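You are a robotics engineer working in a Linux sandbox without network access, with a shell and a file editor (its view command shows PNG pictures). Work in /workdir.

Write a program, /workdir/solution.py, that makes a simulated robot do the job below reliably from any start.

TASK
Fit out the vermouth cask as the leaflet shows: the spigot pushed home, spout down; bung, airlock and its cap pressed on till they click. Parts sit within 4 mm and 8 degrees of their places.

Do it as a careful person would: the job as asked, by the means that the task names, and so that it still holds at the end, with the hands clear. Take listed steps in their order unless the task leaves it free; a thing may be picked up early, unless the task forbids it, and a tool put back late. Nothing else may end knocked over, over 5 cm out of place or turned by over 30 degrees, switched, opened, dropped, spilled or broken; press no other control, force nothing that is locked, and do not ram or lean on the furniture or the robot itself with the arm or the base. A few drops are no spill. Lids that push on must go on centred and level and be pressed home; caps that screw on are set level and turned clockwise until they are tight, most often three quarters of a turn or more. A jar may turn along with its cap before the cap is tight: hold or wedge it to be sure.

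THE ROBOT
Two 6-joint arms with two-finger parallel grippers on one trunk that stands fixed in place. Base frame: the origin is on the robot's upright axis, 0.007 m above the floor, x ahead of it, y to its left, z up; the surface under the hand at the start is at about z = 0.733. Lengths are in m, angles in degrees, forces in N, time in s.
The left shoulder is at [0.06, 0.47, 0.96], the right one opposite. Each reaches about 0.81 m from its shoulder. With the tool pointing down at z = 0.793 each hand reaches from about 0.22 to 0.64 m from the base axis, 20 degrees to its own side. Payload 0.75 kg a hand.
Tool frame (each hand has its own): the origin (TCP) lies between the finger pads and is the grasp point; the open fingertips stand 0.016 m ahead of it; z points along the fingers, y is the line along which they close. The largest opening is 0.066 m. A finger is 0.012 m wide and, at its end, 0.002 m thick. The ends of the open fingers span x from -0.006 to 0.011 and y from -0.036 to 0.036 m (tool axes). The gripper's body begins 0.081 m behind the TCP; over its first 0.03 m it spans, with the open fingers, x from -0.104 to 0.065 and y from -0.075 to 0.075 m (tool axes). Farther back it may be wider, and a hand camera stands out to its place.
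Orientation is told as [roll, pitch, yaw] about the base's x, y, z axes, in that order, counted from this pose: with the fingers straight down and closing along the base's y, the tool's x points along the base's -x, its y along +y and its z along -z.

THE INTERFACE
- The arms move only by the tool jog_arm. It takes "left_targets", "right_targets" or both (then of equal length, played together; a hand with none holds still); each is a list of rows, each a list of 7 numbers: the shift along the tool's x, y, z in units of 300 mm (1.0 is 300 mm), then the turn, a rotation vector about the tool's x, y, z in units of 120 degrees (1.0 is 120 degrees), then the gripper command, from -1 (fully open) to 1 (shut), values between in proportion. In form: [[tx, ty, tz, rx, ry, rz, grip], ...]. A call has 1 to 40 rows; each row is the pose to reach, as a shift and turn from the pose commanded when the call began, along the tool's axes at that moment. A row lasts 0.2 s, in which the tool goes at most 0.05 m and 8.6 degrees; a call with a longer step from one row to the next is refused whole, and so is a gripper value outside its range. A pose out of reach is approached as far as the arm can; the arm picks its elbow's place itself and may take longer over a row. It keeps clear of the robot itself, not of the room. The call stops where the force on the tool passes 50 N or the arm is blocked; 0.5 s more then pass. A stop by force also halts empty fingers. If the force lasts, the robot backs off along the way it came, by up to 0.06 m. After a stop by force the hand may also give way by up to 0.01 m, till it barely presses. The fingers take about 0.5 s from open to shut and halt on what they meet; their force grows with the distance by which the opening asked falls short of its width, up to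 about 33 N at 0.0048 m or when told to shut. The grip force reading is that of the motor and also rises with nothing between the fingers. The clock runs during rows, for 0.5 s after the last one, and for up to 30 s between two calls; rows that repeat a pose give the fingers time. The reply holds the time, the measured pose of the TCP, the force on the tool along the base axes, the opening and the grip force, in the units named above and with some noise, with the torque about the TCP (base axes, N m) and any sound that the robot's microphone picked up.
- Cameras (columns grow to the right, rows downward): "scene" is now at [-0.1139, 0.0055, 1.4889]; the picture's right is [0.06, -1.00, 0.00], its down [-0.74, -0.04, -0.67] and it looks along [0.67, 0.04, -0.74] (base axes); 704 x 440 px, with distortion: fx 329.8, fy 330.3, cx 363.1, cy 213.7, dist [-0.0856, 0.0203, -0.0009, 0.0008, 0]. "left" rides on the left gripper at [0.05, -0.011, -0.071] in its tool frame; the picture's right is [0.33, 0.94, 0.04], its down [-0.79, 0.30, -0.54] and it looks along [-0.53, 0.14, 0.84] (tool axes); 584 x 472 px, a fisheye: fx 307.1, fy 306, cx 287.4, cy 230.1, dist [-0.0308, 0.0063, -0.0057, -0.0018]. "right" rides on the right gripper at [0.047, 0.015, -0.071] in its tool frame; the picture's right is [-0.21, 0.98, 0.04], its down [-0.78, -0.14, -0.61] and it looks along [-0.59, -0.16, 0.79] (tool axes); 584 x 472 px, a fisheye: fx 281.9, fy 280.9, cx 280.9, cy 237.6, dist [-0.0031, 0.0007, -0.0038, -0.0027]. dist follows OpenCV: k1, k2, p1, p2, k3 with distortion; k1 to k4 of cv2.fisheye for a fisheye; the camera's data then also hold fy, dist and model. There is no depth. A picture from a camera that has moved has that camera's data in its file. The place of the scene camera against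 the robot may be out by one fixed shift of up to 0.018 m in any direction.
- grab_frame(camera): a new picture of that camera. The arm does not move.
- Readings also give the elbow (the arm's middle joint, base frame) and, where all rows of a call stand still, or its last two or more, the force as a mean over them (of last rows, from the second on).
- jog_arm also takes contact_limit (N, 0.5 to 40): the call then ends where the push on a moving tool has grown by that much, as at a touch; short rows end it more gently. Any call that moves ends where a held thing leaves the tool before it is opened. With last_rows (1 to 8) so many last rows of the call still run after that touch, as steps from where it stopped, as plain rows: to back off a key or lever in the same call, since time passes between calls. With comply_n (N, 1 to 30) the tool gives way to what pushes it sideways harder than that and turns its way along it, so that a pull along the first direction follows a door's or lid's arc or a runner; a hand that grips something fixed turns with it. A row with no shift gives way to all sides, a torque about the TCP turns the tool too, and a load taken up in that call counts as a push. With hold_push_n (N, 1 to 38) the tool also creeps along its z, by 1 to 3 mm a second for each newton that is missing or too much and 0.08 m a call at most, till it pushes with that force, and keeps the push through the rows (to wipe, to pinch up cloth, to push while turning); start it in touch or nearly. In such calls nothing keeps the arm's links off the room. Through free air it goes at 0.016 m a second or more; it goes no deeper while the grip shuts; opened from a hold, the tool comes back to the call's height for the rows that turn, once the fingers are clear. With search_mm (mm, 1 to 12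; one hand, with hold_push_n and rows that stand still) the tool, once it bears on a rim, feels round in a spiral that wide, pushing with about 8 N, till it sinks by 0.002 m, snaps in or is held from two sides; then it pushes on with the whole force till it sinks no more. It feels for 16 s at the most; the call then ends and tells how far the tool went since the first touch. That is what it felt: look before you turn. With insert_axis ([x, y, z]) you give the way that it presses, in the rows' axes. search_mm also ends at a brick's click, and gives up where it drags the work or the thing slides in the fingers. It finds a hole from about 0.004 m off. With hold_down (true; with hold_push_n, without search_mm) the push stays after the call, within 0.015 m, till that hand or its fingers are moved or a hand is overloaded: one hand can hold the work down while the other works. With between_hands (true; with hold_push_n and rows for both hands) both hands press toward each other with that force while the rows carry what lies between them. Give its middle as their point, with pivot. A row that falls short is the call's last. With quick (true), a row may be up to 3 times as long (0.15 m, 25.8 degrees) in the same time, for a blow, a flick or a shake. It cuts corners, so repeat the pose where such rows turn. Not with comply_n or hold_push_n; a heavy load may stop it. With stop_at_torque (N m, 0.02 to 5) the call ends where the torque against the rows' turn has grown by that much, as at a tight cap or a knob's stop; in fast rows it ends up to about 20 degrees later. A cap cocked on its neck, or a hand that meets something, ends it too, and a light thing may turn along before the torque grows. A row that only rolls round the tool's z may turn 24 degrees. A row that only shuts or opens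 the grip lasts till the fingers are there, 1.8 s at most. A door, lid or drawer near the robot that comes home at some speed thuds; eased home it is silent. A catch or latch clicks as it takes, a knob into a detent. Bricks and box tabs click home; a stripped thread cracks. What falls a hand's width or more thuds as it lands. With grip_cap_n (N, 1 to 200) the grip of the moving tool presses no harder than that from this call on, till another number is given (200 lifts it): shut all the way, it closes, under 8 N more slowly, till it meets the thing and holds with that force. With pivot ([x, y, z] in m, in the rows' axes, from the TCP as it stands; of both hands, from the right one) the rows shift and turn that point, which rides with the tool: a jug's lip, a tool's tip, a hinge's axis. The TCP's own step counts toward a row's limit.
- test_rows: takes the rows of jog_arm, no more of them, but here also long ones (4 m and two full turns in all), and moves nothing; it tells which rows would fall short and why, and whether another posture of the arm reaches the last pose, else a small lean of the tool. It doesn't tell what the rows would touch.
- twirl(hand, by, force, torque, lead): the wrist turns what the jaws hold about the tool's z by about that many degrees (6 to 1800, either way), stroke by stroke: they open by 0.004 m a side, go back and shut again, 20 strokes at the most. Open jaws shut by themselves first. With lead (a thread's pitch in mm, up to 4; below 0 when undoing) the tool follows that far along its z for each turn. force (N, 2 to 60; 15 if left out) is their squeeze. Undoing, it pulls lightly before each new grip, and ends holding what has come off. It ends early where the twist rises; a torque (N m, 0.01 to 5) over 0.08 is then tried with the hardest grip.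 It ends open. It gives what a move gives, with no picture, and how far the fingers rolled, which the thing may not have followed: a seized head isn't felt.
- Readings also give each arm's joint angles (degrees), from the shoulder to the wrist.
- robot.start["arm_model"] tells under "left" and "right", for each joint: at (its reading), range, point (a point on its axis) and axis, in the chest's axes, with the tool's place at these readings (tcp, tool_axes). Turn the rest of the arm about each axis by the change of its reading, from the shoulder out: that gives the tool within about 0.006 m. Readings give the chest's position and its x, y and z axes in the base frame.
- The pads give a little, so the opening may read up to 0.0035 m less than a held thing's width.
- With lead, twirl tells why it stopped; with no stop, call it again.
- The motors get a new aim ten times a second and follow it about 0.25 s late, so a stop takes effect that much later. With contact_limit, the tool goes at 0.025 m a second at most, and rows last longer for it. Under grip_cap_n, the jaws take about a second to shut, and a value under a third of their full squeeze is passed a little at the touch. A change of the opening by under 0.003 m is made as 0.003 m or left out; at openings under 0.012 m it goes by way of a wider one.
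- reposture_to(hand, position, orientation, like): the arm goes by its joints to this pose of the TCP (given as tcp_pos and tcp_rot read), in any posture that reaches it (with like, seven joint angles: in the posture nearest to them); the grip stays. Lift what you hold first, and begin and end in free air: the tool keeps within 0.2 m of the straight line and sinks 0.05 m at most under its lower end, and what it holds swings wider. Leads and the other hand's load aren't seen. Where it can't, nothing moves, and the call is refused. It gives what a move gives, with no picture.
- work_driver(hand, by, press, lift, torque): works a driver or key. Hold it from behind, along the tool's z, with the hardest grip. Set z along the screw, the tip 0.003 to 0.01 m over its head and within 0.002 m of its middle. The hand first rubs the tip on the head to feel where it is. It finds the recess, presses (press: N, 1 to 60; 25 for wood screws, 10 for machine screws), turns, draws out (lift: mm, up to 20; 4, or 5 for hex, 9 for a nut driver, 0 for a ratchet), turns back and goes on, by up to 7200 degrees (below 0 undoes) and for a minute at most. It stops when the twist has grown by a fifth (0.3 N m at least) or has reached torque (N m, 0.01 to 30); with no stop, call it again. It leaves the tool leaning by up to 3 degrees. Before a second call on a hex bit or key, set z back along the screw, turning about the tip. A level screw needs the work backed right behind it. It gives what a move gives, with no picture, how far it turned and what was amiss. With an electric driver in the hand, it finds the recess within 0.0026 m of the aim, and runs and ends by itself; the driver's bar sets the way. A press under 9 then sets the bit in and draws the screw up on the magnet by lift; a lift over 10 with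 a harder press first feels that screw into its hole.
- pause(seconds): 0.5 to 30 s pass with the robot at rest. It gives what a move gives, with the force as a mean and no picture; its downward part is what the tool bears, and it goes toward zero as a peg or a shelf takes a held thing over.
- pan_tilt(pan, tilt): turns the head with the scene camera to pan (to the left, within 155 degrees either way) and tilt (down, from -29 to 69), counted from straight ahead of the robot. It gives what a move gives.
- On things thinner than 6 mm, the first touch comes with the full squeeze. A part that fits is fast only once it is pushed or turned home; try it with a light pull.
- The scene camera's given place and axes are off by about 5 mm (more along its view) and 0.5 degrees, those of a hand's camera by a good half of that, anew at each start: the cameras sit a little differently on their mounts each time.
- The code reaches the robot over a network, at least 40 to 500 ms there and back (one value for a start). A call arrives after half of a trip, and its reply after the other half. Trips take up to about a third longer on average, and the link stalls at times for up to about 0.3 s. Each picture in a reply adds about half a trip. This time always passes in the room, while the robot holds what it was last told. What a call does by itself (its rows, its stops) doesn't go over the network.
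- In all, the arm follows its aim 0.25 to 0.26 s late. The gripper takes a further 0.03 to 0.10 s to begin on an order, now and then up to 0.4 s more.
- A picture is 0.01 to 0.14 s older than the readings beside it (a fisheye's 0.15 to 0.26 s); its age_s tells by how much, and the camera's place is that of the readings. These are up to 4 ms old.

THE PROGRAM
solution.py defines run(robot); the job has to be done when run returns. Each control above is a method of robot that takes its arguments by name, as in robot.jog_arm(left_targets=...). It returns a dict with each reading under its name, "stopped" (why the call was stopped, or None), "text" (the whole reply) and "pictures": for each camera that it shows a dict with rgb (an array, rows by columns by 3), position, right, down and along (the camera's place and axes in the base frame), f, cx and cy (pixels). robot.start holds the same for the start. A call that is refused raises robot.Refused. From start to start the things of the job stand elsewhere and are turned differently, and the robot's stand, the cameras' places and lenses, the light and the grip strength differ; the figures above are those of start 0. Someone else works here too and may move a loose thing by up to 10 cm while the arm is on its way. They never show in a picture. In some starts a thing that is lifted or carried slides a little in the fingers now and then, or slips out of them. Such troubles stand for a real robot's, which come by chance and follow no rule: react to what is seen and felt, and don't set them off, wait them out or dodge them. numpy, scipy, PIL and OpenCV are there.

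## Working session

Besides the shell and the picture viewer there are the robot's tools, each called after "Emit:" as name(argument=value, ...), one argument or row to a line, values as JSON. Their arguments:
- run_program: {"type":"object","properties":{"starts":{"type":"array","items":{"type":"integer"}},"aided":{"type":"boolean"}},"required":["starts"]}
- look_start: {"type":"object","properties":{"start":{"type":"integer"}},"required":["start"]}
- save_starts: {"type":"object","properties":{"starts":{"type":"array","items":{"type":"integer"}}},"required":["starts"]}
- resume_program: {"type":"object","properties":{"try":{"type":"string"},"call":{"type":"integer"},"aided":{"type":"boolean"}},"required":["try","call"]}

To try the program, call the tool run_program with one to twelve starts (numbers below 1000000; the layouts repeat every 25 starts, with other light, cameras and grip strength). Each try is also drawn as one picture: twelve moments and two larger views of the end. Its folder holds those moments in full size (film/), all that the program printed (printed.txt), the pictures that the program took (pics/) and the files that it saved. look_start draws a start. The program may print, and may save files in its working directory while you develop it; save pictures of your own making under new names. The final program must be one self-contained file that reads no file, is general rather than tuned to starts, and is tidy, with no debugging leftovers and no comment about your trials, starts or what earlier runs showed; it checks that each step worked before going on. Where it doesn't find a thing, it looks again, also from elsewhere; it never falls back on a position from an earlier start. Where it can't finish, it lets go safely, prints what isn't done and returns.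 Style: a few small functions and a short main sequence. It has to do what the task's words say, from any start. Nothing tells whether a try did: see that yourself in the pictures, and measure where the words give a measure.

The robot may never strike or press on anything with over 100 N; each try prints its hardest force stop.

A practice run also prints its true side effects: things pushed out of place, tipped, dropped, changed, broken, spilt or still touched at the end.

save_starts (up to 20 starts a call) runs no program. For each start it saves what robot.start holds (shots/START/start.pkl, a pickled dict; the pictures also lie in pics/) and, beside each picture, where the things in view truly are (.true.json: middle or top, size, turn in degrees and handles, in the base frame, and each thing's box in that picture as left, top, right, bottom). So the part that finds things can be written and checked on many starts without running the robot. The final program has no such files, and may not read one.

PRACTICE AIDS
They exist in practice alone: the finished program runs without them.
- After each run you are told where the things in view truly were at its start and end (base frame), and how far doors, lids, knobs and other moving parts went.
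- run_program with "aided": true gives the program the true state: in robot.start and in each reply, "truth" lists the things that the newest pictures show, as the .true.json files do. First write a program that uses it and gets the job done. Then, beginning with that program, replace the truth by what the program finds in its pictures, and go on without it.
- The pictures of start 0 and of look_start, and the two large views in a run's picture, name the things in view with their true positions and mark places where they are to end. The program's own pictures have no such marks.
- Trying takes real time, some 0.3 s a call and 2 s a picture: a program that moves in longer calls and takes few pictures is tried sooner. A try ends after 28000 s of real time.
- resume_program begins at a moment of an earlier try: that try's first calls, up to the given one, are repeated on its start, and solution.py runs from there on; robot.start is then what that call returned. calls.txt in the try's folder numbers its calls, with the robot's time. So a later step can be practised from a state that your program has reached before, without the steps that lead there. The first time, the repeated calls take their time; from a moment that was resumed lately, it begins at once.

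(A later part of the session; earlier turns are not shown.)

```bash
cd /workdir; ls src dev; wc -l src/*
```

```text
dev:
__pycache__
a1.py
a2.py
a3.py
a4.py
a5.py
a6.py
a7.py
a8.py
b1.py
b2.py
b3.py
b4.py
b5.py
b6.py
b7.py
b8.py
b9.py
ba.py
c1.py
c2.py
c3.py
c4.py
c5.py
c6.py
c7.py
c8.py
closeup_run.py
col.pkl
dims.py
e.py
exp_brace.py
lag.npy
layouts.pkl
layouts.py
lib.py
m0.jpg
m1.jpg
m2.jpg
m3.jpg
mont.py
plot.py
stage1.pkl
stage2.pkl
stage3.pkl
tab.py
truths.pkl
truths.py
v.jpg
v2.jpg
x.py

src:
10_geometry.py
20_shapes.py
25_parts.py
30_arm.py
40_vision.py
45_calibration.py
50_finding.py
60_planning.py
70_scene.py
80_skills.py
   76 src/10_geometry.py
  123 src/20_shapes.py
   34 src/25_parts.py
  190 src/30_arm.py
  130 src/40_vision.py
  110 src/45_calibration.py
  143 src/50_finding.py
  152 src/60_planning.py
  132 src/70_scene.py
  111 src/80_skills.py
 1201 total
```

```bash
cd /workdir; cat src/10_geometry.py src/20_shapes.py src/25_parts.py src/30_arm.py
```

```text
"""Fit out the vermouth cask: drip cup, spigot, handle, bung, airlock, float and cap.

The hand cameras survey the table, which also calibrates both arms. Each part is then
found by its outline, carried (by way of the table where it must change hands or grip),
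fitted and checked by sight. Lengths are in mm, angles in radians, forces in N; poses
are 4 x 4 matrices in the base frame unless their name says otherwise.
"""
from dataclasses import dataclass, replace
from itertools import combinations, product

import cv2
import numpy as np
from numpy.linalg import inv, norm
from scipy import ndimage, sparse
from scipy.spatial import ConvexHull
from scipy.spatial.transform import Rotation

DEG = np.pi / 180
X, Y, Z = np.eye(3)
DICE = np.random.default_rng(0)


class Setback(Exception):
    """A step did not come out as planned."""


# ---------------------------------------------------------------------------- geometry

def pose(shift=(0, 0, 0), turn=(0, 0, 0)):
    """Rigid transforms from shifts and rotation vectors."""
    shift, turn = np.broadcast_arrays(np.asarray(shift, float), np.asarray(turn, float))
    out = np.tile(np.eye(4), shift.shape[:-1] + (1, 1))
    matrices = Rotation.from_rotvec(turn.reshape(-1, 3).copy()).as_matrix()
    out[..., :3, :3] = matrices.reshape(turn.shape + (3,))
    out[..., :3, 3] = shift
    return out


def spin(axis, angles):
    return pose(turn=np.multiply.outer(angles, axis))


def nudge(six):
    return pose(six[..., :3], six[..., 3:])


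def twist(transform):
    """The shift and rotation vector of transforms, as six numbers each."""
    shift = transform[..., :3, 3]
    turn = Rotation.from_matrix(transform[..., :3, :3].reshape(-1, 3, 3)).as_rotvec()
    return np.concatenate([shift, turn.reshape(shift.shape)], -1)


def apply(transform, points):
    """Every one of the points under every one of the transforms."""
    points = np.asarray(points, float)
    if points.ndim == 1:
        return transform[..., :3, :3] @ points + transform[..., :3, 3]
    return points @ np.swapaxes(transform[..., :3, :3], -1, -2) + transform[..., None, :3, 3]


def unit(vectors):
    return vectors / (norm(vectors, axis=-1, keepdims=True) + 1e-12)


def skew(vectors):
    return np.cross(np.eye(3), vectors[..., None, :])


def glide(start, end, step):
    """Poses along the straight way from start to end, at most step apart."""
    way = twist(inv(start) @ end)
    count = int(max(norm(way[:3]), 150 * norm(way[3:])) / step) + 1
    return start @ nudge(np.linspace(0, way, count + 1)[1:])


# ------------------------------------------------------------------------------ shapes

def lathe(*profile, axis=Z, at=(0, 0, 0)):
    """Corners of a convex turned solid, from (radius, height) pairs."""
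    around = apply(spin(axis, np.arange(24) * 15 * DEG), np.roll(axis, 1))
    return np.concatenate([radius * around + height * axis for radius, height in profile]) + at


def box(*spans):
    return np.array(list(product(*spans)), float)


class Shape:
    """A union of convex solids. Those given as clear do not hide what lies behind them."""

    def __init__(self, *solids, clear=()):
        self.corners = np.concatenate([*solids, *clear])
        self.middle = (self.corners.min(0) + self.corners.max(0)) / 2
        self.radius = norm(self.corners - self.middle, axis=1).max()
        self.solids, edges = [], []
        for corners in (*solids, *clear):
            hull, middle = ConvexHull(corners), corners.mean(0)
            radius = norm(corners - middle, axis=1).max()
            self.solids.append((middle, radius, np.unique(hull.equations.round(4), axis=0)))
            for face, corner in np.argwhere(hull.neighbors > np.arange(len(hull.neighbors))[:, None]):
                normals = hull.equations[[face, hull.neighbors[face, corner]], :3]
                start, end = corners[np.delete(hull.simplices[face], corner)]
                if normals[0] @ normals[1] < .9999:
                    count = int(norm(end - start) / max(3, radius / 9)) + 1
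                    edges += [(start + (end - start) * (k + .5) / count, unit(end - start), *normals)
                              for k in range(count)]
        self.opaque, self.edges = self.solids[:len(solids)], np.swapaxes(edges, 0, 1)
        points = DICE.uniform(self.corners.min(0), self.corners.max(0), (int(60 * self.radius), 3))
        self.inside = points[Thing('', self, np.eye(4)).distance(points) < 0]


@dataclass(eq=False)
class Thing:
    name: str
    shape: Shape
    pose: np.ndarray
    scale: float = 1

    def place(self, points):
        return apply(self.pose, np.asarray(points) * self.scale)

    def local(self, points):
        return apply(inv(self.pose), points) / self.scale

    @property
    def middle(self):
        return self.place(self.shape.middle)

    def distance(self, points, far=60):
        """How far points lie outside the thing, up to far."""
        points = self.local(points)
        out = np.full(points.shape[:-1], float(far))
        close = norm(points - self.shape.middle, axis=-1) < self.shape.radius + far
        points, gaps = points[close], out[close]
        for middle, radius, planes in self.shape.solids:
            near = norm(points - middle, axis=1) - radius < gaps
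            gaps[near] = np.minimum(gaps[near], (planes[:, :3] @ points[near].T + planes[:, 3:]).max(0) * self.scale)
        out[close] = gaps
        return out

    def hides(self, eye, points, margin):
        """Which of the points the thing, grown by margin, hides from the eye."""
        eye = self.local(eye)
        rays, hidden = self.local(points) - eye, np.zeros(len(points), bool)
        directions = unit(rays)
        for middle, radius, planes in self.shape.opaque:
            near = ~hidden & (norm(middle - eye) ** 2 - (directions @ (middle - eye)) ** 2 < (radius + margin) ** 2)
            if near.any():
                rate = planes[:, :3] @ rays[near].T + 1e-9
                share = (margin - planes[:, :3] @ eye - planes[:, 3])[:, None] / rate
                hidden[near] = np.where(rate < 0, share, 0).max(0) < np.where(rate > 0, share, 1).min(0)
        return hidden

    def outline(self, eye):
        """Points and directions of the edges that show from the eye."""
        points, along, first, second = self.shape.edges
        to_eye = unit(self.local(eye) - points)
        facing = np.sort([(first * to_eye).sum(1), (second * to_eye).sum(1)], axis=0)
        shown = (facing[1] > 0) & ((facing[0] < 0) | ((first * second).sum(1) < .85))
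        shown[shown] = ~self.hides(eye, self.place(points[shown]), -.15)
        return self.place(points[shown]), along[shown] @ self.pose[:3, :3].T


def staves(*profile):
    return lathe(*profile, axis=X, at=110.7 * Z)


def disc(radius, height, **place):
    return lathe((radius, height - .1), (radius, height), **place)


HOOPS = [(71.4, 34.9), (70, 48.1), (65.4, 75.9), (61.7, 92.8)]
BOARD = box((-184.8, 84.6), (-59.7, 59.7), (.5, 10))
CASK = Shape(staves((71.4, -34.9), (72.1, 0), (71.4, 34.9)),
             *[staves(*np.multiply(HOOPS[k:k + 2], (1, end))) for k in range(3) for end in (1, -1)],
             *[box((54.2 * end, 69.6 * end), (-55, 55), (10, 62)) for end in (1, -1)],
             BOARD, lathe((19.1, 175), (19.1, 195)),
             clear=[disc(13.8, 195.1), disc(25, 15.8, at=-150 * X), disc(29, 15.5, at=-150 * X)])
BLOCK = Shape(box((-85, 85), (-40, 40), (0, 22)))
REST = Shape(box((-60, 60), (-25, 25), (0, 7.3)),
             *[box(x, y, (7.3, top)) for x in ((-15.8, -8.2), (36.3, 43.9))
               for y, top in (((-20, 20), 31.2), ((-20, -11), 40.3), ((11, 20), 40.3))])
LEAFLET = Shape(np.r_[box((-212, 212), (0, 1), [4]), box((-212, 212), (153, 154), [268])],
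                box((-212, 212), (1, 120), (0, 3)))
CUP = Shape(lathe((21.4, 0), (26, 26)))
SPIGOT = Shape(lathe((8.3, 0), (9.3, 25.4)), lathe((12.4, 25.4), (12.4, 33.4)), lathe((9.5, 33.4), (9.5, 80)),
               lathe((13.5, -10.6), (13.5, 14.2), axis=X, at=83.4 * Z), lathe((6.5, -10), (5, -29.6), axis=X, at=83.4 * Z),
               clear=[disc(6.8, 14.3, axis=X, at=83.4 * Z)])
HANDLE = Shape(lathe((5.1, 0), (5.1, 17.3)), lathe((8.8, 17.3), (8.8, 23)), box((-3.6, 3.6), (-16.2, 16.2), (23, 39)))
BUNG = Shape(lathe((11, 0), (12.2, 12)), lathe((17, 12), (17, 26)), clear=[disc(6, 26.1)])
AIRLOCK = Shape(lathe((3.8, 0), (3.8, 16.5)), lathe((3.8, 15.5), (19, 23.5), (19, 66)))
FLOAT = Shape(lathe((12.5, 0), (12.5, 31.5), (4.4, 36.5)), lathe((4.4, 35.5), (4.4, 51.2)))
CAP = Shape(lathe((22.4, 0), (22.4, 10)), lathe((15.8, 10), (15.8, 25.4)))
PLATFORM = Thing('platform', Shape(box((-300, 178), (-620, 620), (0, 838))), np.eye(4))
UNSEEN = Thing('unseen', Shape(box((180, 1e3), (-1e3, 1e3), (0, 980)), box((560, 1e3), (-1e3, 1e3), (0, 1040))), np.eye(4))
TABLE = Shape(box((0, 1e3), (-1e3, 1e3), (-50, 0)))


ROUND = 360


@dataclass
class Part:
    """What a part looks like, how it is held, and where and how it is fitted to its host."""
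    shape: Shape
    colour: str
    host: str
    seat: np.ndarray        # its pose in the host's frame
    depth: float            # how far it goes in, along its own -z
    holds: list             # places along its axis where it may be pinched, with its thickness there
    symmetry: int = ROUND   # how many turns about its axis look alike
    snaps: bool = False
    stands: bool = True


PARTS = {  # in the leaflet's order
    'cup': Part(CUP, 'red', 'cask', pose((-150, 0, 10)), 6, [(18, 51)]),
    'spigot': Part(SPIGOT, 'wood', 'cask', pose((-67.2, 0, 79.6), -90 * DEG * Y), 25.5, [(50, 19), (58, 19)], 1, stands=False),
    'handle': Part(HANDLE, 'dark', 'spigot', pose((-3.1, 0, 83.4), 90 * DEG * Y), 17.5, [(31, 7.2), (31, 32.4)], 2),
    'bung': Part(BUNG, 'red', 'cask', pose(184.5 * Z), 10.5, [(20, 34), (22.5, 34)], snaps=True),
    'airlock': Part(AIRLOCK, 'clear', 'bung', pose(9.6 * Z), 16.5, [(38, 38), (52, 38)], snaps=True, stands=False),
    'float': Part(FLOAT, 'yellow', 'airlock', pose(25.5 * Z), 41, [(49, 9), (24, 25)]),
    'cap': Part(CAP, 'blue', 'airlock', pose(59 * Z), 7, [(19, 31.6), (22, 31.6)], snaps=True),
}


def nearest_alike(place, thing):
    """Of the poses in which a part at this place looks the same, the one nearest to its own."""
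    turn, step = inv(place) @ thing.pose, 2 * np.pi / PARTS[thing.name].symmetry
    return place @ spin(Z, step * round(np.arctan2(turn[1, 0] - turn[0, 1], turn[0, 0] + turn[1, 1]) / step))


# -------------------------------------------------------------------------------- arms

JOINT_AXES = np.array([Z, Y, Y, Z, Y, Z])
LINKS = np.array([0 * Z, 0 * Z, 59.55 * X + 300 * Z, 300 * Z, 0 * Z, 199.7 * Z])
JOINT_RANGE = np.array([[-172, -100, 22, -172, -101, -172], [172, 66, 174, 172, 122, 172]]) * DEG
STIFFNESS = np.array([43, 265, 227, 78, 50, 10.4]) * 1e3
WEIGHTS = [(1, (40, 0, 204), 8), (2, (0, 0, 188), 7), (5, (-10, 0, -130), 9)]
FINGERS_DOWN = spin(Y, np.pi)
OPEN = 66
FINGER = np.r_[box((-2, 7.5), (0, 2), [16.5]), box((-20, 22.5), [4], [-32]), box((-20, 21), [27.5], [-37]),
               box((-23, 29), (5, 26.5), [-70])]
FINGERS = {side: Shape(FINGER * [1, side, 1]) for side in (1, -1)}


def chain(base, joints):
    """The frame after each joint; the last one is the tool's."""
    frames = [base]
    for index, (link, axis) in enumerate(zip(LINKS, JOINT_AXES)):
        frames.append(frames[-1] @ pose(link, joints[..., index, None] * axis))
    return frames[1:]


class Arm:
    """One arm, in its true joint angles: the readings plus the calibrated offsets."""

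    def __init__(self, robot, side):
        self.robot, self.side = robot, side
        self.sign = 1 if side == 'left' else -1
        self.shoulder = np.array([60, 470 * self.sign, 960.])
        self.errors, self.heading, self.grip = np.zeros((3, 6)), np.zeros(6), OPEN
        self.load, self.grasp, self.snaps_heard = None, None, 0
        self.read(robot.start)
        self.stated_mount = inv(self.stated) @ camera_pose(robot.start['pictures'][side])
        self.reset_aim()

    def tool_at(self, joints):
        return chain(self.base, joints)[-1]

    def stated_at(self, readings):
        return chain(pose(self.shoulder), readings)[-1]

    def postures(self, tool):
        """Both elbow-up joint solutions for tool poses; NaN where out of reach."""
        upper, lower, hand = norm(LINKS[[2, 3, 5]], axis=1)
        crank = np.arctan2(LINKS[2, 0], LINKS[2, 2])
        tool = inv(self.base) @ tool
        x, y, z = np.moveaxis(apply(tool, -hand * Z), -1, 0)
        cosine = (x * x + y * y + z * z - upper ** 2 - lower ** 2) / (2 * upper * lower)
        bend, waist = np.arccos(np.clip(cosine, -1, 1)), np.arctan2(y, x)
        lean = np.arctan2(np.hypot(x, y), z) - np.arctan2(lower * np.sin(bend), upper + lower * cosine)
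        wrist = spin(Y, -lean - bend) @ spin(Z, -waist) @ tool
        both = np.array([np.stack([waist, lean - crank, bend + crank,
                                   np.arctan2(flip * wrist[..., 1, 2], flip * wrist[..., 0, 2]),
                                   flip * np.arccos(np.clip(wrist[..., 2, 2], -1, 1)),
                                   np.arctan2(flip * wrist[..., 2, 1], -flip * wrist[..., 2, 0])], -1)
                         for flip in (1, -1)])
        return np.where(np.abs(cosine)[..., None] < 1, both, np.nan)

    def solve(self, tools):
        """Joint angles along a run of tool poses that begins near the present posture."""
        path = [self.joints]
        for options in np.swapaxes(self.postures(np.asarray(tools)), 0, 1):
            if np.isnan(options).any():
                raise Setback('the way is out of reach')
            path.append(options[norm(options - path[-1], axis=1).argmin()])
        return np.array(path[1:])

    def torques(self, joints, link, point, force):
        """The joint torques of a force that acts at a point of a link."""
        frames = np.array(chain(self.base, joints))
        axes = np.einsum('nij,nj->ni', frames[:, :3, :3], JOINT_AXES)
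        levers = apply(frames[link], point) - frames[:, :3, 3]
        return np.cross(axes, levers) @ force * (np.arange(6) <= link)

    def lag(self, joints):
        """How far the aim must lead each joint against weight and friction."""
        load = sum(self.torques(joints, link, point, -weight * Z) for link, point, weight in WEIGHTS) / 1e3
        friction = np.array([.15, .48, .35, .15, .2, .15]) + np.array([0, .08, 0, 0, 0, 0]) * np.abs(load)
        sag = np.array([0, .22, 0, 0, 0, 0]) + np.array([0, .14, .1, .7, .5, 0]) * load
        return (self.heading * friction - sag) * DEG

    @property
    def joints(self):
        return self.reading + self.offset

    @property
    def tool(self):
        return self.tool_at(self.joints)

    @property
    def mount(self):
        return self.stated_mount @ nudge(self.errors[2])

    @property
    def base(self):
        return pose(self.shoulder) @ nudge(self.errors[0])

    @property
    def offset(self):
        return self.errors[1]

    def read(self, reply):
        turn = Rotation.from_euler('xyz', reply[self.side + '_tcp_rot'], degrees=True).as_rotvec()
        self.stated = pose(np.array(reply[self.side + '_tcp_pos']) * 1e3, turn) @ FINGERS_DOWN
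        angles = np.array(reply[self.side + '_joint angles']) * DEG
        angles[::2] *= -self.sign
        self.reading = self.sharpen(np.delete(angles, 2), self.stated)
        self.width = reply[self.side + '_gripper_width'] * 1e3
        self.snaps_heard += any(line.startswith('heard') and ('snap' in line or 'click' in line)
                                for line in reply['text'].splitlines())
        if self.load:
            self.load.pose = self.tool @ self.grasp

    def sharpen(self, joints, tool):
        """Refine rounded joint readings by the finer reading of the tool's pose."""
        here, scale = inv(self.stated_at(joints)), np.repeat([1, 1 / DEG], 3)
        slope = twist(here @ self.stated_at(joints + 1e-5 * np.eye(6))) * scale * 1e5
        return joints + np.linalg.solve(slope @ slope.T + np.eye(6) / DEG ** 2, slope @ (twist(here @ tool) * scale))

    def reset_aim(self):
        """Hold the present posture by an absolute command, so that the commanded pose is known."""
        self.heading = np.zeros(6)
        self.aim = self.aim_for(self.joints)
        tool, like = self.stated_at(self.aim), np.insert(self.aim, 2, 0) / DEG
        like[::2] *= -self.sign
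        turn = Rotation.from_matrix((tool @ FINGERS_DOWN)[:3, :3]).as_euler('xyz', degrees=True)
        self.read(self.robot.reposture_to(hand=self.side, position=(tool[:3, 3] / 1e3).tolist(),
                                          orientation=turn.tolist(), like=like.tolist()))

    def aim_for(self, joints, force=0 * Z, point=0 * Z):
        """The command that holds a posture while a point of the tool pushes with a force."""
        return joints - self.offset + self.lag(joints) + self.torques(joints, 5, point, force) / STIFFNESS

    def follow(self, path):
        """Move through joint postures."""
        aims, last = [self.aim], self.joints
        for joints in path:
            self.heading = np.clip(self.heading + (joints - last) / (.15 * DEG), -1, 1)
            aims += self.steps(aims[-1], self.aim_for(joints))
            last = joints
        self.play(aims[1:])
        if norm((self.tool - self.tool_at(last))[:3, 3]) > 25:
            raise Setback(f'the {self.side} arm fell short')

    def steps(self, start, end):
        """Aims from start to end, close enough together to be rows."""
        for count in range(1, 200):
            aims = np.linspace(start, end, count + 1)
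            tools = self.stated_at(aims)
            way = twist(inv(tools[:-1]) @ tools[1:])
            if norm(way[:, :3], axis=1).max() < 40 and norm(way[:, 3:], axis=1).max() < 8 * DEG \
                    and np.abs(end - start).max() < 10 * DEG * count:
                return list(aims[1:])

    def play(self, aims):
        """Send the arm through these aims, and let it come to rest."""
        aims = np.array(aims + aims[-1:] * 2)
        for batch in np.array_split(aims, len(aims) // 22 + 1):
            rows = twist(inv(self.stated_at(self.aim)) @ self.stated_at(batch)) / np.repeat([300, 120 * DEG], 3)
            rows = np.c_[rows, np.full(len(rows), 1 - 2 * self.grip / OPEN)]
            reply = self.robot.jog_arm(**{self.side + '_targets': rows.tolist()})
            self.read(reply)
            self.aim = self.reading if reply['stopped'] else batch[-1]
            if reply['stopped']:
                raise Setback(reply['stopped'])

    def line(self, tool, step=15):
        self.follow(self.solve(glide(self.tool, tool, step)))

    def settle(self, tool, within=1):
        """Go straight to a pose, and correct until the readings agree with it."""
        self.line(tool, 10)
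        for _ in range(5):
            if norm(twist(inv(tool) @ self.tool) * np.repeat([1, 40], 3)) < within:
                break
            self.line(tool)

    def set_grip(self, width):
        self.grip = min(width, OPEN)
        self.play([self.aim])

    def look(self):
        return View(self, self.robot.grab_frame(camera=self.side)['pictures'][self.side])


def camera_pose(picture):
    axes = np.array([picture['right'], picture['down'], picture['along']]).T
    return pose(np.array(picture['position']) * 1e3, Rotation.from_matrix(axes).as_rotvec())
```

```bash
cd /workdir; cat src/40_vision.py src/45_calibration.py src/50_finding.py
```

```text
# ------------------------------------------------------------------------------ vision

class View:
    """A picture from a hand camera."""

    def __init__(self, arm, picture):
        self.arm, self.picture, self.stated = arm, picture, camera_pose(picture)
        self.reading, self.width = arm.reading, arm.width
        self.locate()

    def camera_for(self, errors):
        """Where the camera was, given errors of the arm's base, its joints and the camera's mount."""
        base, joints, mount = np.moveaxis(errors, -2, 0)
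        tool = chain(pose(self.arm.shoulder) @ nudge(base), self.reading + joints)[-1]
        return tool @ inv(self.arm.stated_at(self.reading)) @ self.stated @ nudge(mount)

    def locate(self):
        """Work out from the arm's calibration where the camera and the fingers were."""
        self.camera = self.camera_for(self.arm.errors)
        self.eye, self.tool = self.camera[:3, 3], self.camera @ inv(self.arm.mount)
        self.screens = [Thing('finger', shape, self.tool @ pose(side * self.width / 2 * Y))
                        for side, shape in FINGERS.items()]

    def bend(self, angles):
        return np.polyval([*self.picture['dist'][::-1], 1], np.minimum(angles ** 2, 1.7))

    def project(self, points):
        x, y, z = np.moveaxis(apply(inv(self.camera), points), -1, 0)
        off_axis, lens = np.hypot(x, y) + 1e-9, self.picture
        angles = np.arctan2(off_axis, z)
        stretch = angles * self.bend(angles) / off_axis
        return np.stack([lens['cx'] + lens['f'] * stretch * x, lens['cy'] + lens['fy'] * stretch * y], -1)

    def rays(self, pixels):
        """Directions, in the camera's axes, in which pixels look."""
        lens = self.picture
        flat = (pixels - [lens['cx'], lens['cy']]) / [lens['f'], lens['fy']]
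        angles = bent = norm(flat, axis=1, keepdims=True)
        for _ in range(10):
            angles = bent / self.bend(angles)
        return np.c_[np.sin(angles) * unit(flat), np.cos(angles)]

    def sees(self, points, screens=(), margin=1.5):
        """Which points are in the picture, and behind neither the fingers nor the screens."""
        half = np.array(self.picture['rgb'].shape[1::-1]) / 2
        spread = np.abs(self.project(points) - half)
        seen = (spread < half - 4).all(1) & (norm(spread, axis=1) < .82 * norm(half))
        for thing in (*self.screens, *screens):
            seen[seen] = ~thing.hides(self.eye, points[seen], margin)
        return seen


def sample(image, pixels):
    """Values of an image at a two-dimensional array of pixels."""
    return cv2.remap(image, pixels.astype(np.float32), None, cv2.INTER_LINEAR, borderMode=cv2.BORDER_REPLICATE)


SCAN = np.arange(-16, 17)
WIDE, ROUGH, FINE = [(4, 8), (3, 6), (2, 6)], [(1.2, 8), (.9, 5)], [(.5, 3), (0, 2)]


def scan_edges(thing, view, screens, axes, grain=0):
    """Contrast across the thing's expected edges, and how these move with its pose and scale."""
    points, along = thing.outline(view.eye)
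    seen = view.sees(points, [other for other in screens if other.name != thing.name])
    if seen.sum() < 8:
        return np.zeros((0, len(SCAN))), np.zeros((0, 7))
    points, along = points[seen], along[seen]
    pixels = view.project(points)
    slope = (view.project(points[:, None] + .1 * np.eye(3)) - pixels[:, None]) * 10
    stride = max(1, grain * view.picture['f'] / norm(points - view.eye, axis=1).mean())
    tangent = stride * unit(np.einsum('ni,nij->nj', along, slope))
    normal = tangent[:, ::-1] * [1, -1]
    line = pixels[:, None] + SCAN[:, None] * normal[:, None]
    image = cv2.GaussianBlur(view.picture['rgb'], (0, 0), .5 * stride - .4).astype(np.float32)
    strip = np.array([sample(image, line + aside * tangent[:, None]) for aside in (-1.5, 0, 1.5)])
    across = norm(np.gradient(strip.mean(0), axis=1), axis=2)
    aslant = norm(strip[2] - strip[0], axis=2) / 3
    contrast = across ** 3 / (across ** 2 + (2 * aslant) ** 2 + 1e-3) / (3 + .03 * strip.mean((0, 2, 3))[:, None])
    push, lever = np.einsum('nij,nj->ni', slope, normal) / stride ** 2, points - axes[:3, 3]
    return contrast, np.c_[push @ axes[:3, :3], np.cross(lever, push) @ axes[:3, :3], ((points - thing.pose[:3, 3]) * push).sum(1)]


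def pick_edges(contrast, expected, window):
    """Place (in pixels) and weight of the likeliest edge on each scan line."""
    before, here, after = contrast[:, :-2], contrast[:, 1:-1], contrast[:, 2:]
    places = SCAN[1:-1] + np.clip((after - before) / (4 * here - 2 * (before + after) + 1e-6), -.5, .5)
    likely = here ** 2 / (1 + here ** 2) * (here >= np.maximum(before, after))
    likely = likely / (1 + ((places.T - expected).T / window) ** 2) ** 2
    best = np.arange(len(here)), (likely * here ** .25).argmax(1)
    return places[best], likely[best]


def fit(thing, views, screens, freedom, axes=None, passes=ROUGH + FINE):
    """Move a thing onto the edges in the views; returns the share of its outline that is met.

    freedom is how far it may be off: shifts and turns (degrees) in the given axes, then scale."""
    axes = pose(thing.pose[:3, 3]) if axes is None else axes
    doubt = np.resize([*freedom, 0], 7) * [1, 1, 1, DEG, DEG, DEG, 1] + 1e-7
    total = np.zeros(7)
    for grain, window in passes:
        contrast, slope = map(np.concatenate, zip(*[scan_edges(thing, view, screens, axes, grain) for view in views]))
        if len(contrast) < 20:
            return 0
        step = np.zeros(7)
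        for _ in range(4):
            places, weights = pick_edges(contrast, slope @ step, window)
            weighted = slope.T * weights / (3 * window ** 2)
            step = np.linalg.solve(weighted @ slope + np.diag(doubt ** -2), weighted @ places - total / doubt ** 2)
        total += step
        thing.pose = axes @ nudge(step[:6]) @ inv(axes) @ thing.pose
        thing.scale *= 1 + step[6]
    return weights.mean()


def search(thing, views, screens, freedom, axes=None, tries=10):
    """Fit a thing from its expected pose and from others around that, and keep the best."""
    axes = pose(thing.middle) if axes is None else axes
    doubt, options = np.multiply(freedom, [1, 1, 1, DEG, DEG, DEG]) + 1e-7, []
    for index in range(tries):
        option = replace(thing, pose=axes @ nudge(DICE.normal(0, doubt) * (index > 1)) @ inv(axes) @ thing.pose)
        met = fit(option, views, screens, freedom, axes, ROUGH + FINE if index else FINE * 2)
        if thing.name in PARTS and PARTS[thing.name].symmetry == ROUND:
            option.pose = nearest_alike(option.pose, thing)
        surprise = norm(twist(inv(axes) @ option.pose @ inv(thing.pose) @ axes) / (doubt + 1e-3))
        options.append((met - .015 * surprise, met, option.pose))
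    _, met, thing.pose = max(options, key=lambda option: option[0])
    return met


# ------------------------------------------------------------------------- calibration

ARM_DOUBT = np.repeat([3, .3 * DEG, .5 * DEG, 3 * DEG, 3, .4 * DEG], 3)


def landmarks(view):
    """Camera rays and descriptors of the picture's distinctive spots."""
    grey = cv2.cvtColor(view.picture['rgb'], cv2.COLOR_RGB2GRAY)
    spots, marks = cv2.SIFT_create(1500, contrastThreshold=.015).detectAndCompute(grey, None)
    rays = view.rays(np.array([spot.pt for spot in spots]) - .25)
    seen = view.sees(apply(view.camera, 300 * rays), margin=2.5)
    return rays[seen], np.sqrt(marks / marks.sum(1, keepdims=True))[seen]


def pair_up(views, spots, tolerance):
    """Indices of the spots that look alike in two views and whose rays about meet."""
    ours, theirs = (rays @ view.camera[:3, :3].T for view, (rays, _) in zip(views, spots))
    baseline = unit(views[1].eye - views[0].eye)
    parallax = np.arccos(theirs @ baseline) - np.arccos(ours @ baseline)[:, None]
    meeting = (np.abs(unit(np.cross(baseline, ours)) @ theirs.T) < tolerance) & (-tolerance < parallax) & (parallax < 1)
    alike = spots[0][1] @ spots[1][1].T * meeting
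    second, best = np.partition(alike, -2, axis=1)[:, -2:].T
    partner = alike.argmax(1)
    good = np.flatnonzero((best >= alike.max(0)[partner]) & (1 - best < np.minimum(.08, .5 * (1 - second))))
    return np.c_[good, partner[good]]


def track(views, tolerance):
    """Sightings of the spots that several views share: view number, spot number and ray."""
    spots = [landmarks(view) for view in views]
    starts = np.cumsum([0] + [len(rays) for rays, _ in spots])
    links = np.concatenate([pair_up((views[a], views[b]), (spots[a], spots[b]), tolerance) + starts[[a, b]]
                            for a, b in combinations(range(len(views)), 2)])
    graph = sparse.coo_matrix((np.ones(len(links)), links.T), shape=(starts[-1],) * 2)
    labels = sparse.csgraph.connected_components(graph, directed=False)[1]
    kept = np.bincount(labels)[labels] > 1
    return (np.repeat(np.arange(len(views)), np.diff(starts))[kept], np.unique(labels[kept], return_inverse=True)[1],
            np.concatenate([rays for rays, _ in spots])[kept])


def blocks(matrices, columns):
    return sparse.bsr_matrix((matrices, columns, np.arange(len(columns) + 1))).tocsr()


def triangulate(views, sightings, window):
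    """For each sighting: the eye, the ray, the way from the eye to the spot, and a weight."""
    seer, spot, rays = sightings
    cameras = np.array([view.camera for view in views])[seer]
    eyes, rays = cameras[:, :3, 3], np.einsum('nij,nj->ni', cameras[:, :3, :3], rays)
    across = np.eye(3) - rays[:, :, None] * rays[:, None]
    weights, ranges = np.ones(len(rays)), np.full(len(rays), 1500.)
    for _ in range(4):
        pull = (across + 1e-6 * np.eye(3)) * ((weights / ranges) ** 2)[:, None, None]
        firmness, moment = np.zeros((spot.max() + 1, 3, 3)), np.zeros((spot.max() + 1, 3, 1))
        np.add.at(firmness, spot, pull)
        np.add.at(moment, spot, pull @ (eyes + rays * ranges[:, None])[..., None])
        ways = np.linalg.solve(firmness, moment)[spot, :, 0] - eyes
        ranges = norm(ways, axis=1)
        misses = norm(unit(ways) - rays, axis=1)
        used, weights = weights, 1 / (1 + (misses / window) ** 2 + (120 / ranges) ** 6)
    return eyes, rays, ways, used


def sighting_equations(views, sightings, slopes, window):
    """Normal equations, in the arms' errors, for making the rays to each spot meet."""
    eyes, rays, ways, weights = triangulate(views, sightings, window)
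    (seer, spot, _), ranges, used = sightings, norm(ways, axis=1), 2 * weights / window
    lean = (np.eye(3) - unit(ways)[:, :, None] * unit(ways)[:, None]) * (used / ranges)[:, None, None]
    by_camera = np.concatenate([-lean, lean @ skew(eyes) + skew(rays) * used[:, None, None]], 2)
    by_error = (by_camera @ slopes[seer]).reshape(3 * len(rays), -1)
    by_error = np.c_[by_error, ((rays - unit(ways)) * used[:, None]).ravel()]
    firmness = np.tile(1e-9 * np.eye(3), (spot.max() + 1, 1, 1))
    np.add.at(firmness, spot, lean @ lean)
    shared = blocks(lean, spot).T @ by_error
    return by_error.T @ by_error - shared.T @ (blocks(inv(firmness), np.arange(len(firmness))) @ shared)


def edge_equations(views, thing, screens, slopes, window):
    """Normal equations, in the arms' errors, for meeting the edges of a thing that stands level."""
    system = np.diag(np.r_[np.array([50, 50, 50, 1e-6, 1e-6, .1, .1]) ** -2, np.zeros(slopes.shape[2] + 1)])
    for view, slope in zip(views, slopes):
        contrast, by_thing = scan_edges(thing, view, screens, np.eye(4))
        places, weights = pick_edges(contrast, 0, window)
        rows = np.c_[by_thing, -by_thing[:, :6] @ slope, places]
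        system += rows.T * weights @ rows / 2
    return system[7:, 7:] - system[7:, :7] @ np.linalg.solve(system[:7, :7], system[:7, 7:])


def calibrate(arms, views, windows, things=()):
    """Find the arms' errors from spots in the room and the edges of known things; returns the spots."""
    sightings, count = track(views, 2 * windows[0]), len(ARM_DOUBT)
    for window in windows:
        slopes = np.zeros((len(views), 6, 2 * count))
        for view, slope in zip(views, slopes):
            varied = view.camera_for(view.arm.errors + 1e-6 * np.eye(count).reshape(count, -1, 6))
            slope[:, arms.index(view.arm) * count + np.arange(count)] = twist(varied @ inv(view.camera)).T * 1e6
        system = sighting_equations(views, sightings, slopes, window)
        system += sum(edge_equations(views, thing, things, slopes, 600 * window) for thing in things)
        errors, trust = np.ravel([arm.errors for arm in arms]), np.tile(ARM_DOUBT, 2) ** -2
        step = np.linalg.solve(system[:-1, :-1] + np.diag(trust), system[:-1, -1] - trust * errors)
        for arm, change in zip(arms, step.reshape(2, -1, 6)):
            arm.errors += change
        for view in views:
            view.locate()
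        for thing in things:
            fit(thing, views, things, (5, 5, 5, 0, 0, 1, .01), passes=FINE[:1])
    eyes, _, ways, weights = triangulate(views, sightings, window)
    return (eyes + ways)[weights > .8]


# ----------------------------------------------------------------------- finding things

CELL, LEVELS, CORNER = 3, 19, np.array([130, -580, 0])
PLAN = CORNER + CELL * np.moveaxis(np.mgrid[:222, :414, :1], 0, -1)[:, :, 0]
COLOURS = {  # red less green, green less blue, and red, as shares of the table's grey: means, then spreads
    'table': ((0, 0, 1), (.015, .02, .12)),
    'shade': ((.02, .03, .7), (.025, .035, .2)),
    'wood': ((.16, .23, 1.25), (.07, .1, .22)),
    'dark': ((.14, .09, .5), (.045, .06, .22)),
    'red': ((.47, .19, 1.05), (.15, .12, .3)),
    'yellow': ((.16, .55, 1.15), (.08, .18, .25)),
    'blue': ((-.26, -.36, .43), (.1, .13, .25)),
    'clear': ((-.09, .01, 1.05), (.035, .045, .18)),
}


def commonest(pixels):
    pixels = DICE.choice(pixels, 500)
    traits = np.log(pixels) @ [[1, 0, .1], [-1, 1, 0], [0, -1, 0]]
    alike = norm(traits[:, None] - traits, axis=2) < .03
    return np.median(pixels[alike[alike.sum(1).argmax()]], axis=0)


def colour_shares(plan):
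    """For each pixel of a picture scaled to the table's grey, the likelihood of each colour."""
    traits = plan @ np.float32([[1, 0, 1], [-1, 1, 0], [0, -1, 0]])
    odds = np.stack([(1 + (((traits - mean) / spread) ** 2).sum(-1) / 8) ** -5.5 / spread.prod()
                     for mean, spread in np.float32(list(COLOURS.values()))], -1)
    return odds / odds.sum(-1, keepdims=True)


class Chart:
    """How well the views agree on each colour, for the cells of the space just above the table."""

    def __init__(self, views, level, screens):
        self.corner = CORNER + level * Z
        sums = np.zeros((LEVELS, *PLAN.shape[:2], len(COLOURS) + 1), np.float32)
        for view in views:
            coarse = PLAN[1::3, 1::3] + level * Z
            seen = view.sees(coarse.reshape(-1, 3), screens, 2).reshape(coarse.shape[:2]).repeat(3, 0).repeat(3, 1)
            plan = sample(view.picture['rgb'], view.project(PLAN + level * Z)) + np.float32(3)
            core = seen & (np.abs(PLAN - [400, 60, 0]) < [190, 370, 1]).all(-1)
            if core.sum() < 2000:
                continue
            votes = np.log(.06 + colour_shares(plan / commonest(plan[core])))
            votes = np.dstack([votes, np.ones_like(plan[..., 0])]) * seen[..., None]
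            row, column, height = (view.eye - self.corner) / CELL
            for index in range(LEVELS):
                towards_eye = cv2.getRotationMatrix2D((column, row), 0, 1 - index / height)
                sums[index] += cv2.warpAffine(votes, towards_eye, PLAN.shape[1::-1])
        self.cells = {colour: np.exp((sums[..., index] - .6) / (sums[..., -1] + .3)).transpose(1, 2, 0)
                      for index, colour in enumerate(COLOURS)}

    def at(self, colour, points):
        index = np.clip(np.rint((points - self.corner) / CELL).astype(int), 0, np.array(self.cells[colour].shape) - 1)
        return self.cells[colour][tuple(np.moveaxis(index, -1, 0))]

    def erase(self, thing):
        near = norm((PLAN - thing.middle)[..., :2], axis=-1) < 1.1 * thing.shape.radius + 10
        outside = thing.distance(PLAN[near][:, None] + np.outer(self.corner[2] + CELL * np.arange(LEVELS), Z), 5) > 4
        for cells in self.cells.values():
            cells[near] *= outside

    def guesses(self, thing, colour, stance, count=3):
        """The poses in which the thing, in this stance, best fills a blob of its colour, and how well."""
        inside, reach = apply(stance, thing.shape.inside * thing.scale) / CELL, int(thing.shape.radius * thing.scale / CELL) + 4
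        flat = self.cells[colour] @ np.histogram(inside[:, 2], np.arange(LEVELS + 1) - .5, density=True)[0].astype(np.float32)
        turns, fills = spin(Z, np.linspace(0, 2 * np.pi, 2 * reach, endpoint=False)), []
        for turn in turns:
            body = np.histogram2d(*apply(turn, inside).T[:2], np.arange(-reach, reach + 2) - .5)[0]
            ring = ndimage.maximum_filter(body > 0, 7) ^ ndimage.binary_dilation(body)
            fills.append(cv2.filter2D(flat, -1, body / body.sum() - ring / ring.sum()))
        fills, found = np.array(fills), []
        for _ in range(count):
            turn, row, column = np.unravel_index(fills.argmax(), fills.shape)
            near = norm(PLAN - PLAN[row, column], axis=2) < thing.shape.radius
            for way in (turn, turn - reach):
                place = PLAN[near][fills[way, near].argmax()] + self.corner * Z
                found.append((fills.max(), pose(place) @ turns[way] @ stance))
            fills[:, near] = -1
        return found


def stances(thing, symmetry, slack=.01):
    """Poses that lay a thing over the origin, on each of the faces on which it can rest."""
    corners = (thing.shape.corners - thing.shape.inside.mean(0) * [symmetry == 1, 0, 1]) * thing.scale
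    normals, offsets = np.hsplit(ConvexHull(corners).equations, [3])
    stable = (normals @ (-normals * offsets).T + offsets).max(0) < slack
    found, alike = [], spin(Z, np.arange(symmetry) * 2 * np.pi / symmetry)
    for down in normals[stable][np.argsort(-offsets[stable, 0])]:
        if all((apply(alike, -down) @ other[2, :3]).max() < .94 for other in found):
            turn = pose(turn=Rotation.align_vectors([-Z, X], [down, X], [1, 1e-3])[0].as_rotvec())
            laid = apply(turn, thing.shape.corners * thing.scale)
            found.append(pose(-laid.min(0) - np.ptp(laid, axis=0) * [.5, .5, 0]) @ turn)
    return found


def best_views(thing, views, screens, count=5):
    """The views that show most of a thing, and largest."""
    points = thing.place(thing.shape.corners[::max(1, len(thing.shape.corners) // 12)])
    return sorted(views, key=lambda view: -view.sees(points, screens).mean() / norm(view.eye - thing.middle))[:count]


def find_leaflet(spots, views, cask):
    """The leaflet is the leaning plane that holds most of the landmarks."""
    level = cask.pose[2, 3]
    spots = spots[(np.abs(spots - [650, 100, level + 150]) < [400, 700, 140]).all(1) & (cask.distance(spots) > 10)]
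    turns = pose(level * Z) @ spin(Z, np.arange(-180, 0) * DEG)
    across, back, up = np.moveaxis(apply(inv(turns), spots), -1, 0)
    feet = back - up * np.tan(30 * DEG)
    counts = np.array([np.histogram(row, np.arange(0, 1200, 8))[0] for row in feet])
    turn, foot = np.unravel_index(counts.argmax(), counts.shape)
    middle = np.percentile(across[turn, feet[turn] // 8 == foot], [2, 98]).mean()
    options = [Thing('leaflet', LEAFLET, turns[turn] @ pose((middle + aside, 8 * foot + 6, 0))) for aside in (-40, 0, 40)]
    return max(options, key=lambda leaflet: fit(leaflet, views, [cask], (50, 50, 0, 0, 0, 2, .1), passes=WIDE + ROUGH + FINE))


def find_cask(views):
    """The cask is found by its dark board, and then by its outline."""
    board = Thing('board', Shape(BOARD), np.eye(4))
    guesses = Chart(views, 740, [PLATFORM]).guesses(board, 'dark', pose(-board.middle * X))
    options = [Thing('cask', CASK, guess) for _, guess in guesses]
    scores = [fit(cask, views, [PLATFORM], (20, 20, 10, 0, 0, 10, .06), passes=WIDE + ROUGH + FINE) for cask in options]
    if max(scores) < .5:
        raise Setback('the cask was not found')
    return options[np.argmax(scores)]


def find(thing, colour, symmetry, chart, views, screens):
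    """Put a thing where colour and outline speak most for it; returns the share of its outline that is met."""
    guesses = [guess for stance in stances(thing, symmetry, 1) for guess in chart.guesses(thing, colour, stance)]
    fullest, tilt = max(filled for filled, _ in guesses), 6 * (thing.name in PARTS)

    def likelihood(option):
        met = fit(option, best_views(option, views, screens), screens, (5, 5, 2.5, tilt, tilt, 15), pose(option.middle))
        inside = option.place(thing.shape.inside)
        free = np.all([other.distance(inside, 1) > -2 for other in screens], axis=0).mean()
        return met * free * chart.at(colour, inside).mean() ** .3

    thing.pose = max((replace(thing, pose=guess) for filled, guess in guesses if filled >= fullest / 2), key=likelihood).pose
    return search(thing, best_views(thing, views, screens), screens, (3, 3, 2, tilt, tilt, 6))
```

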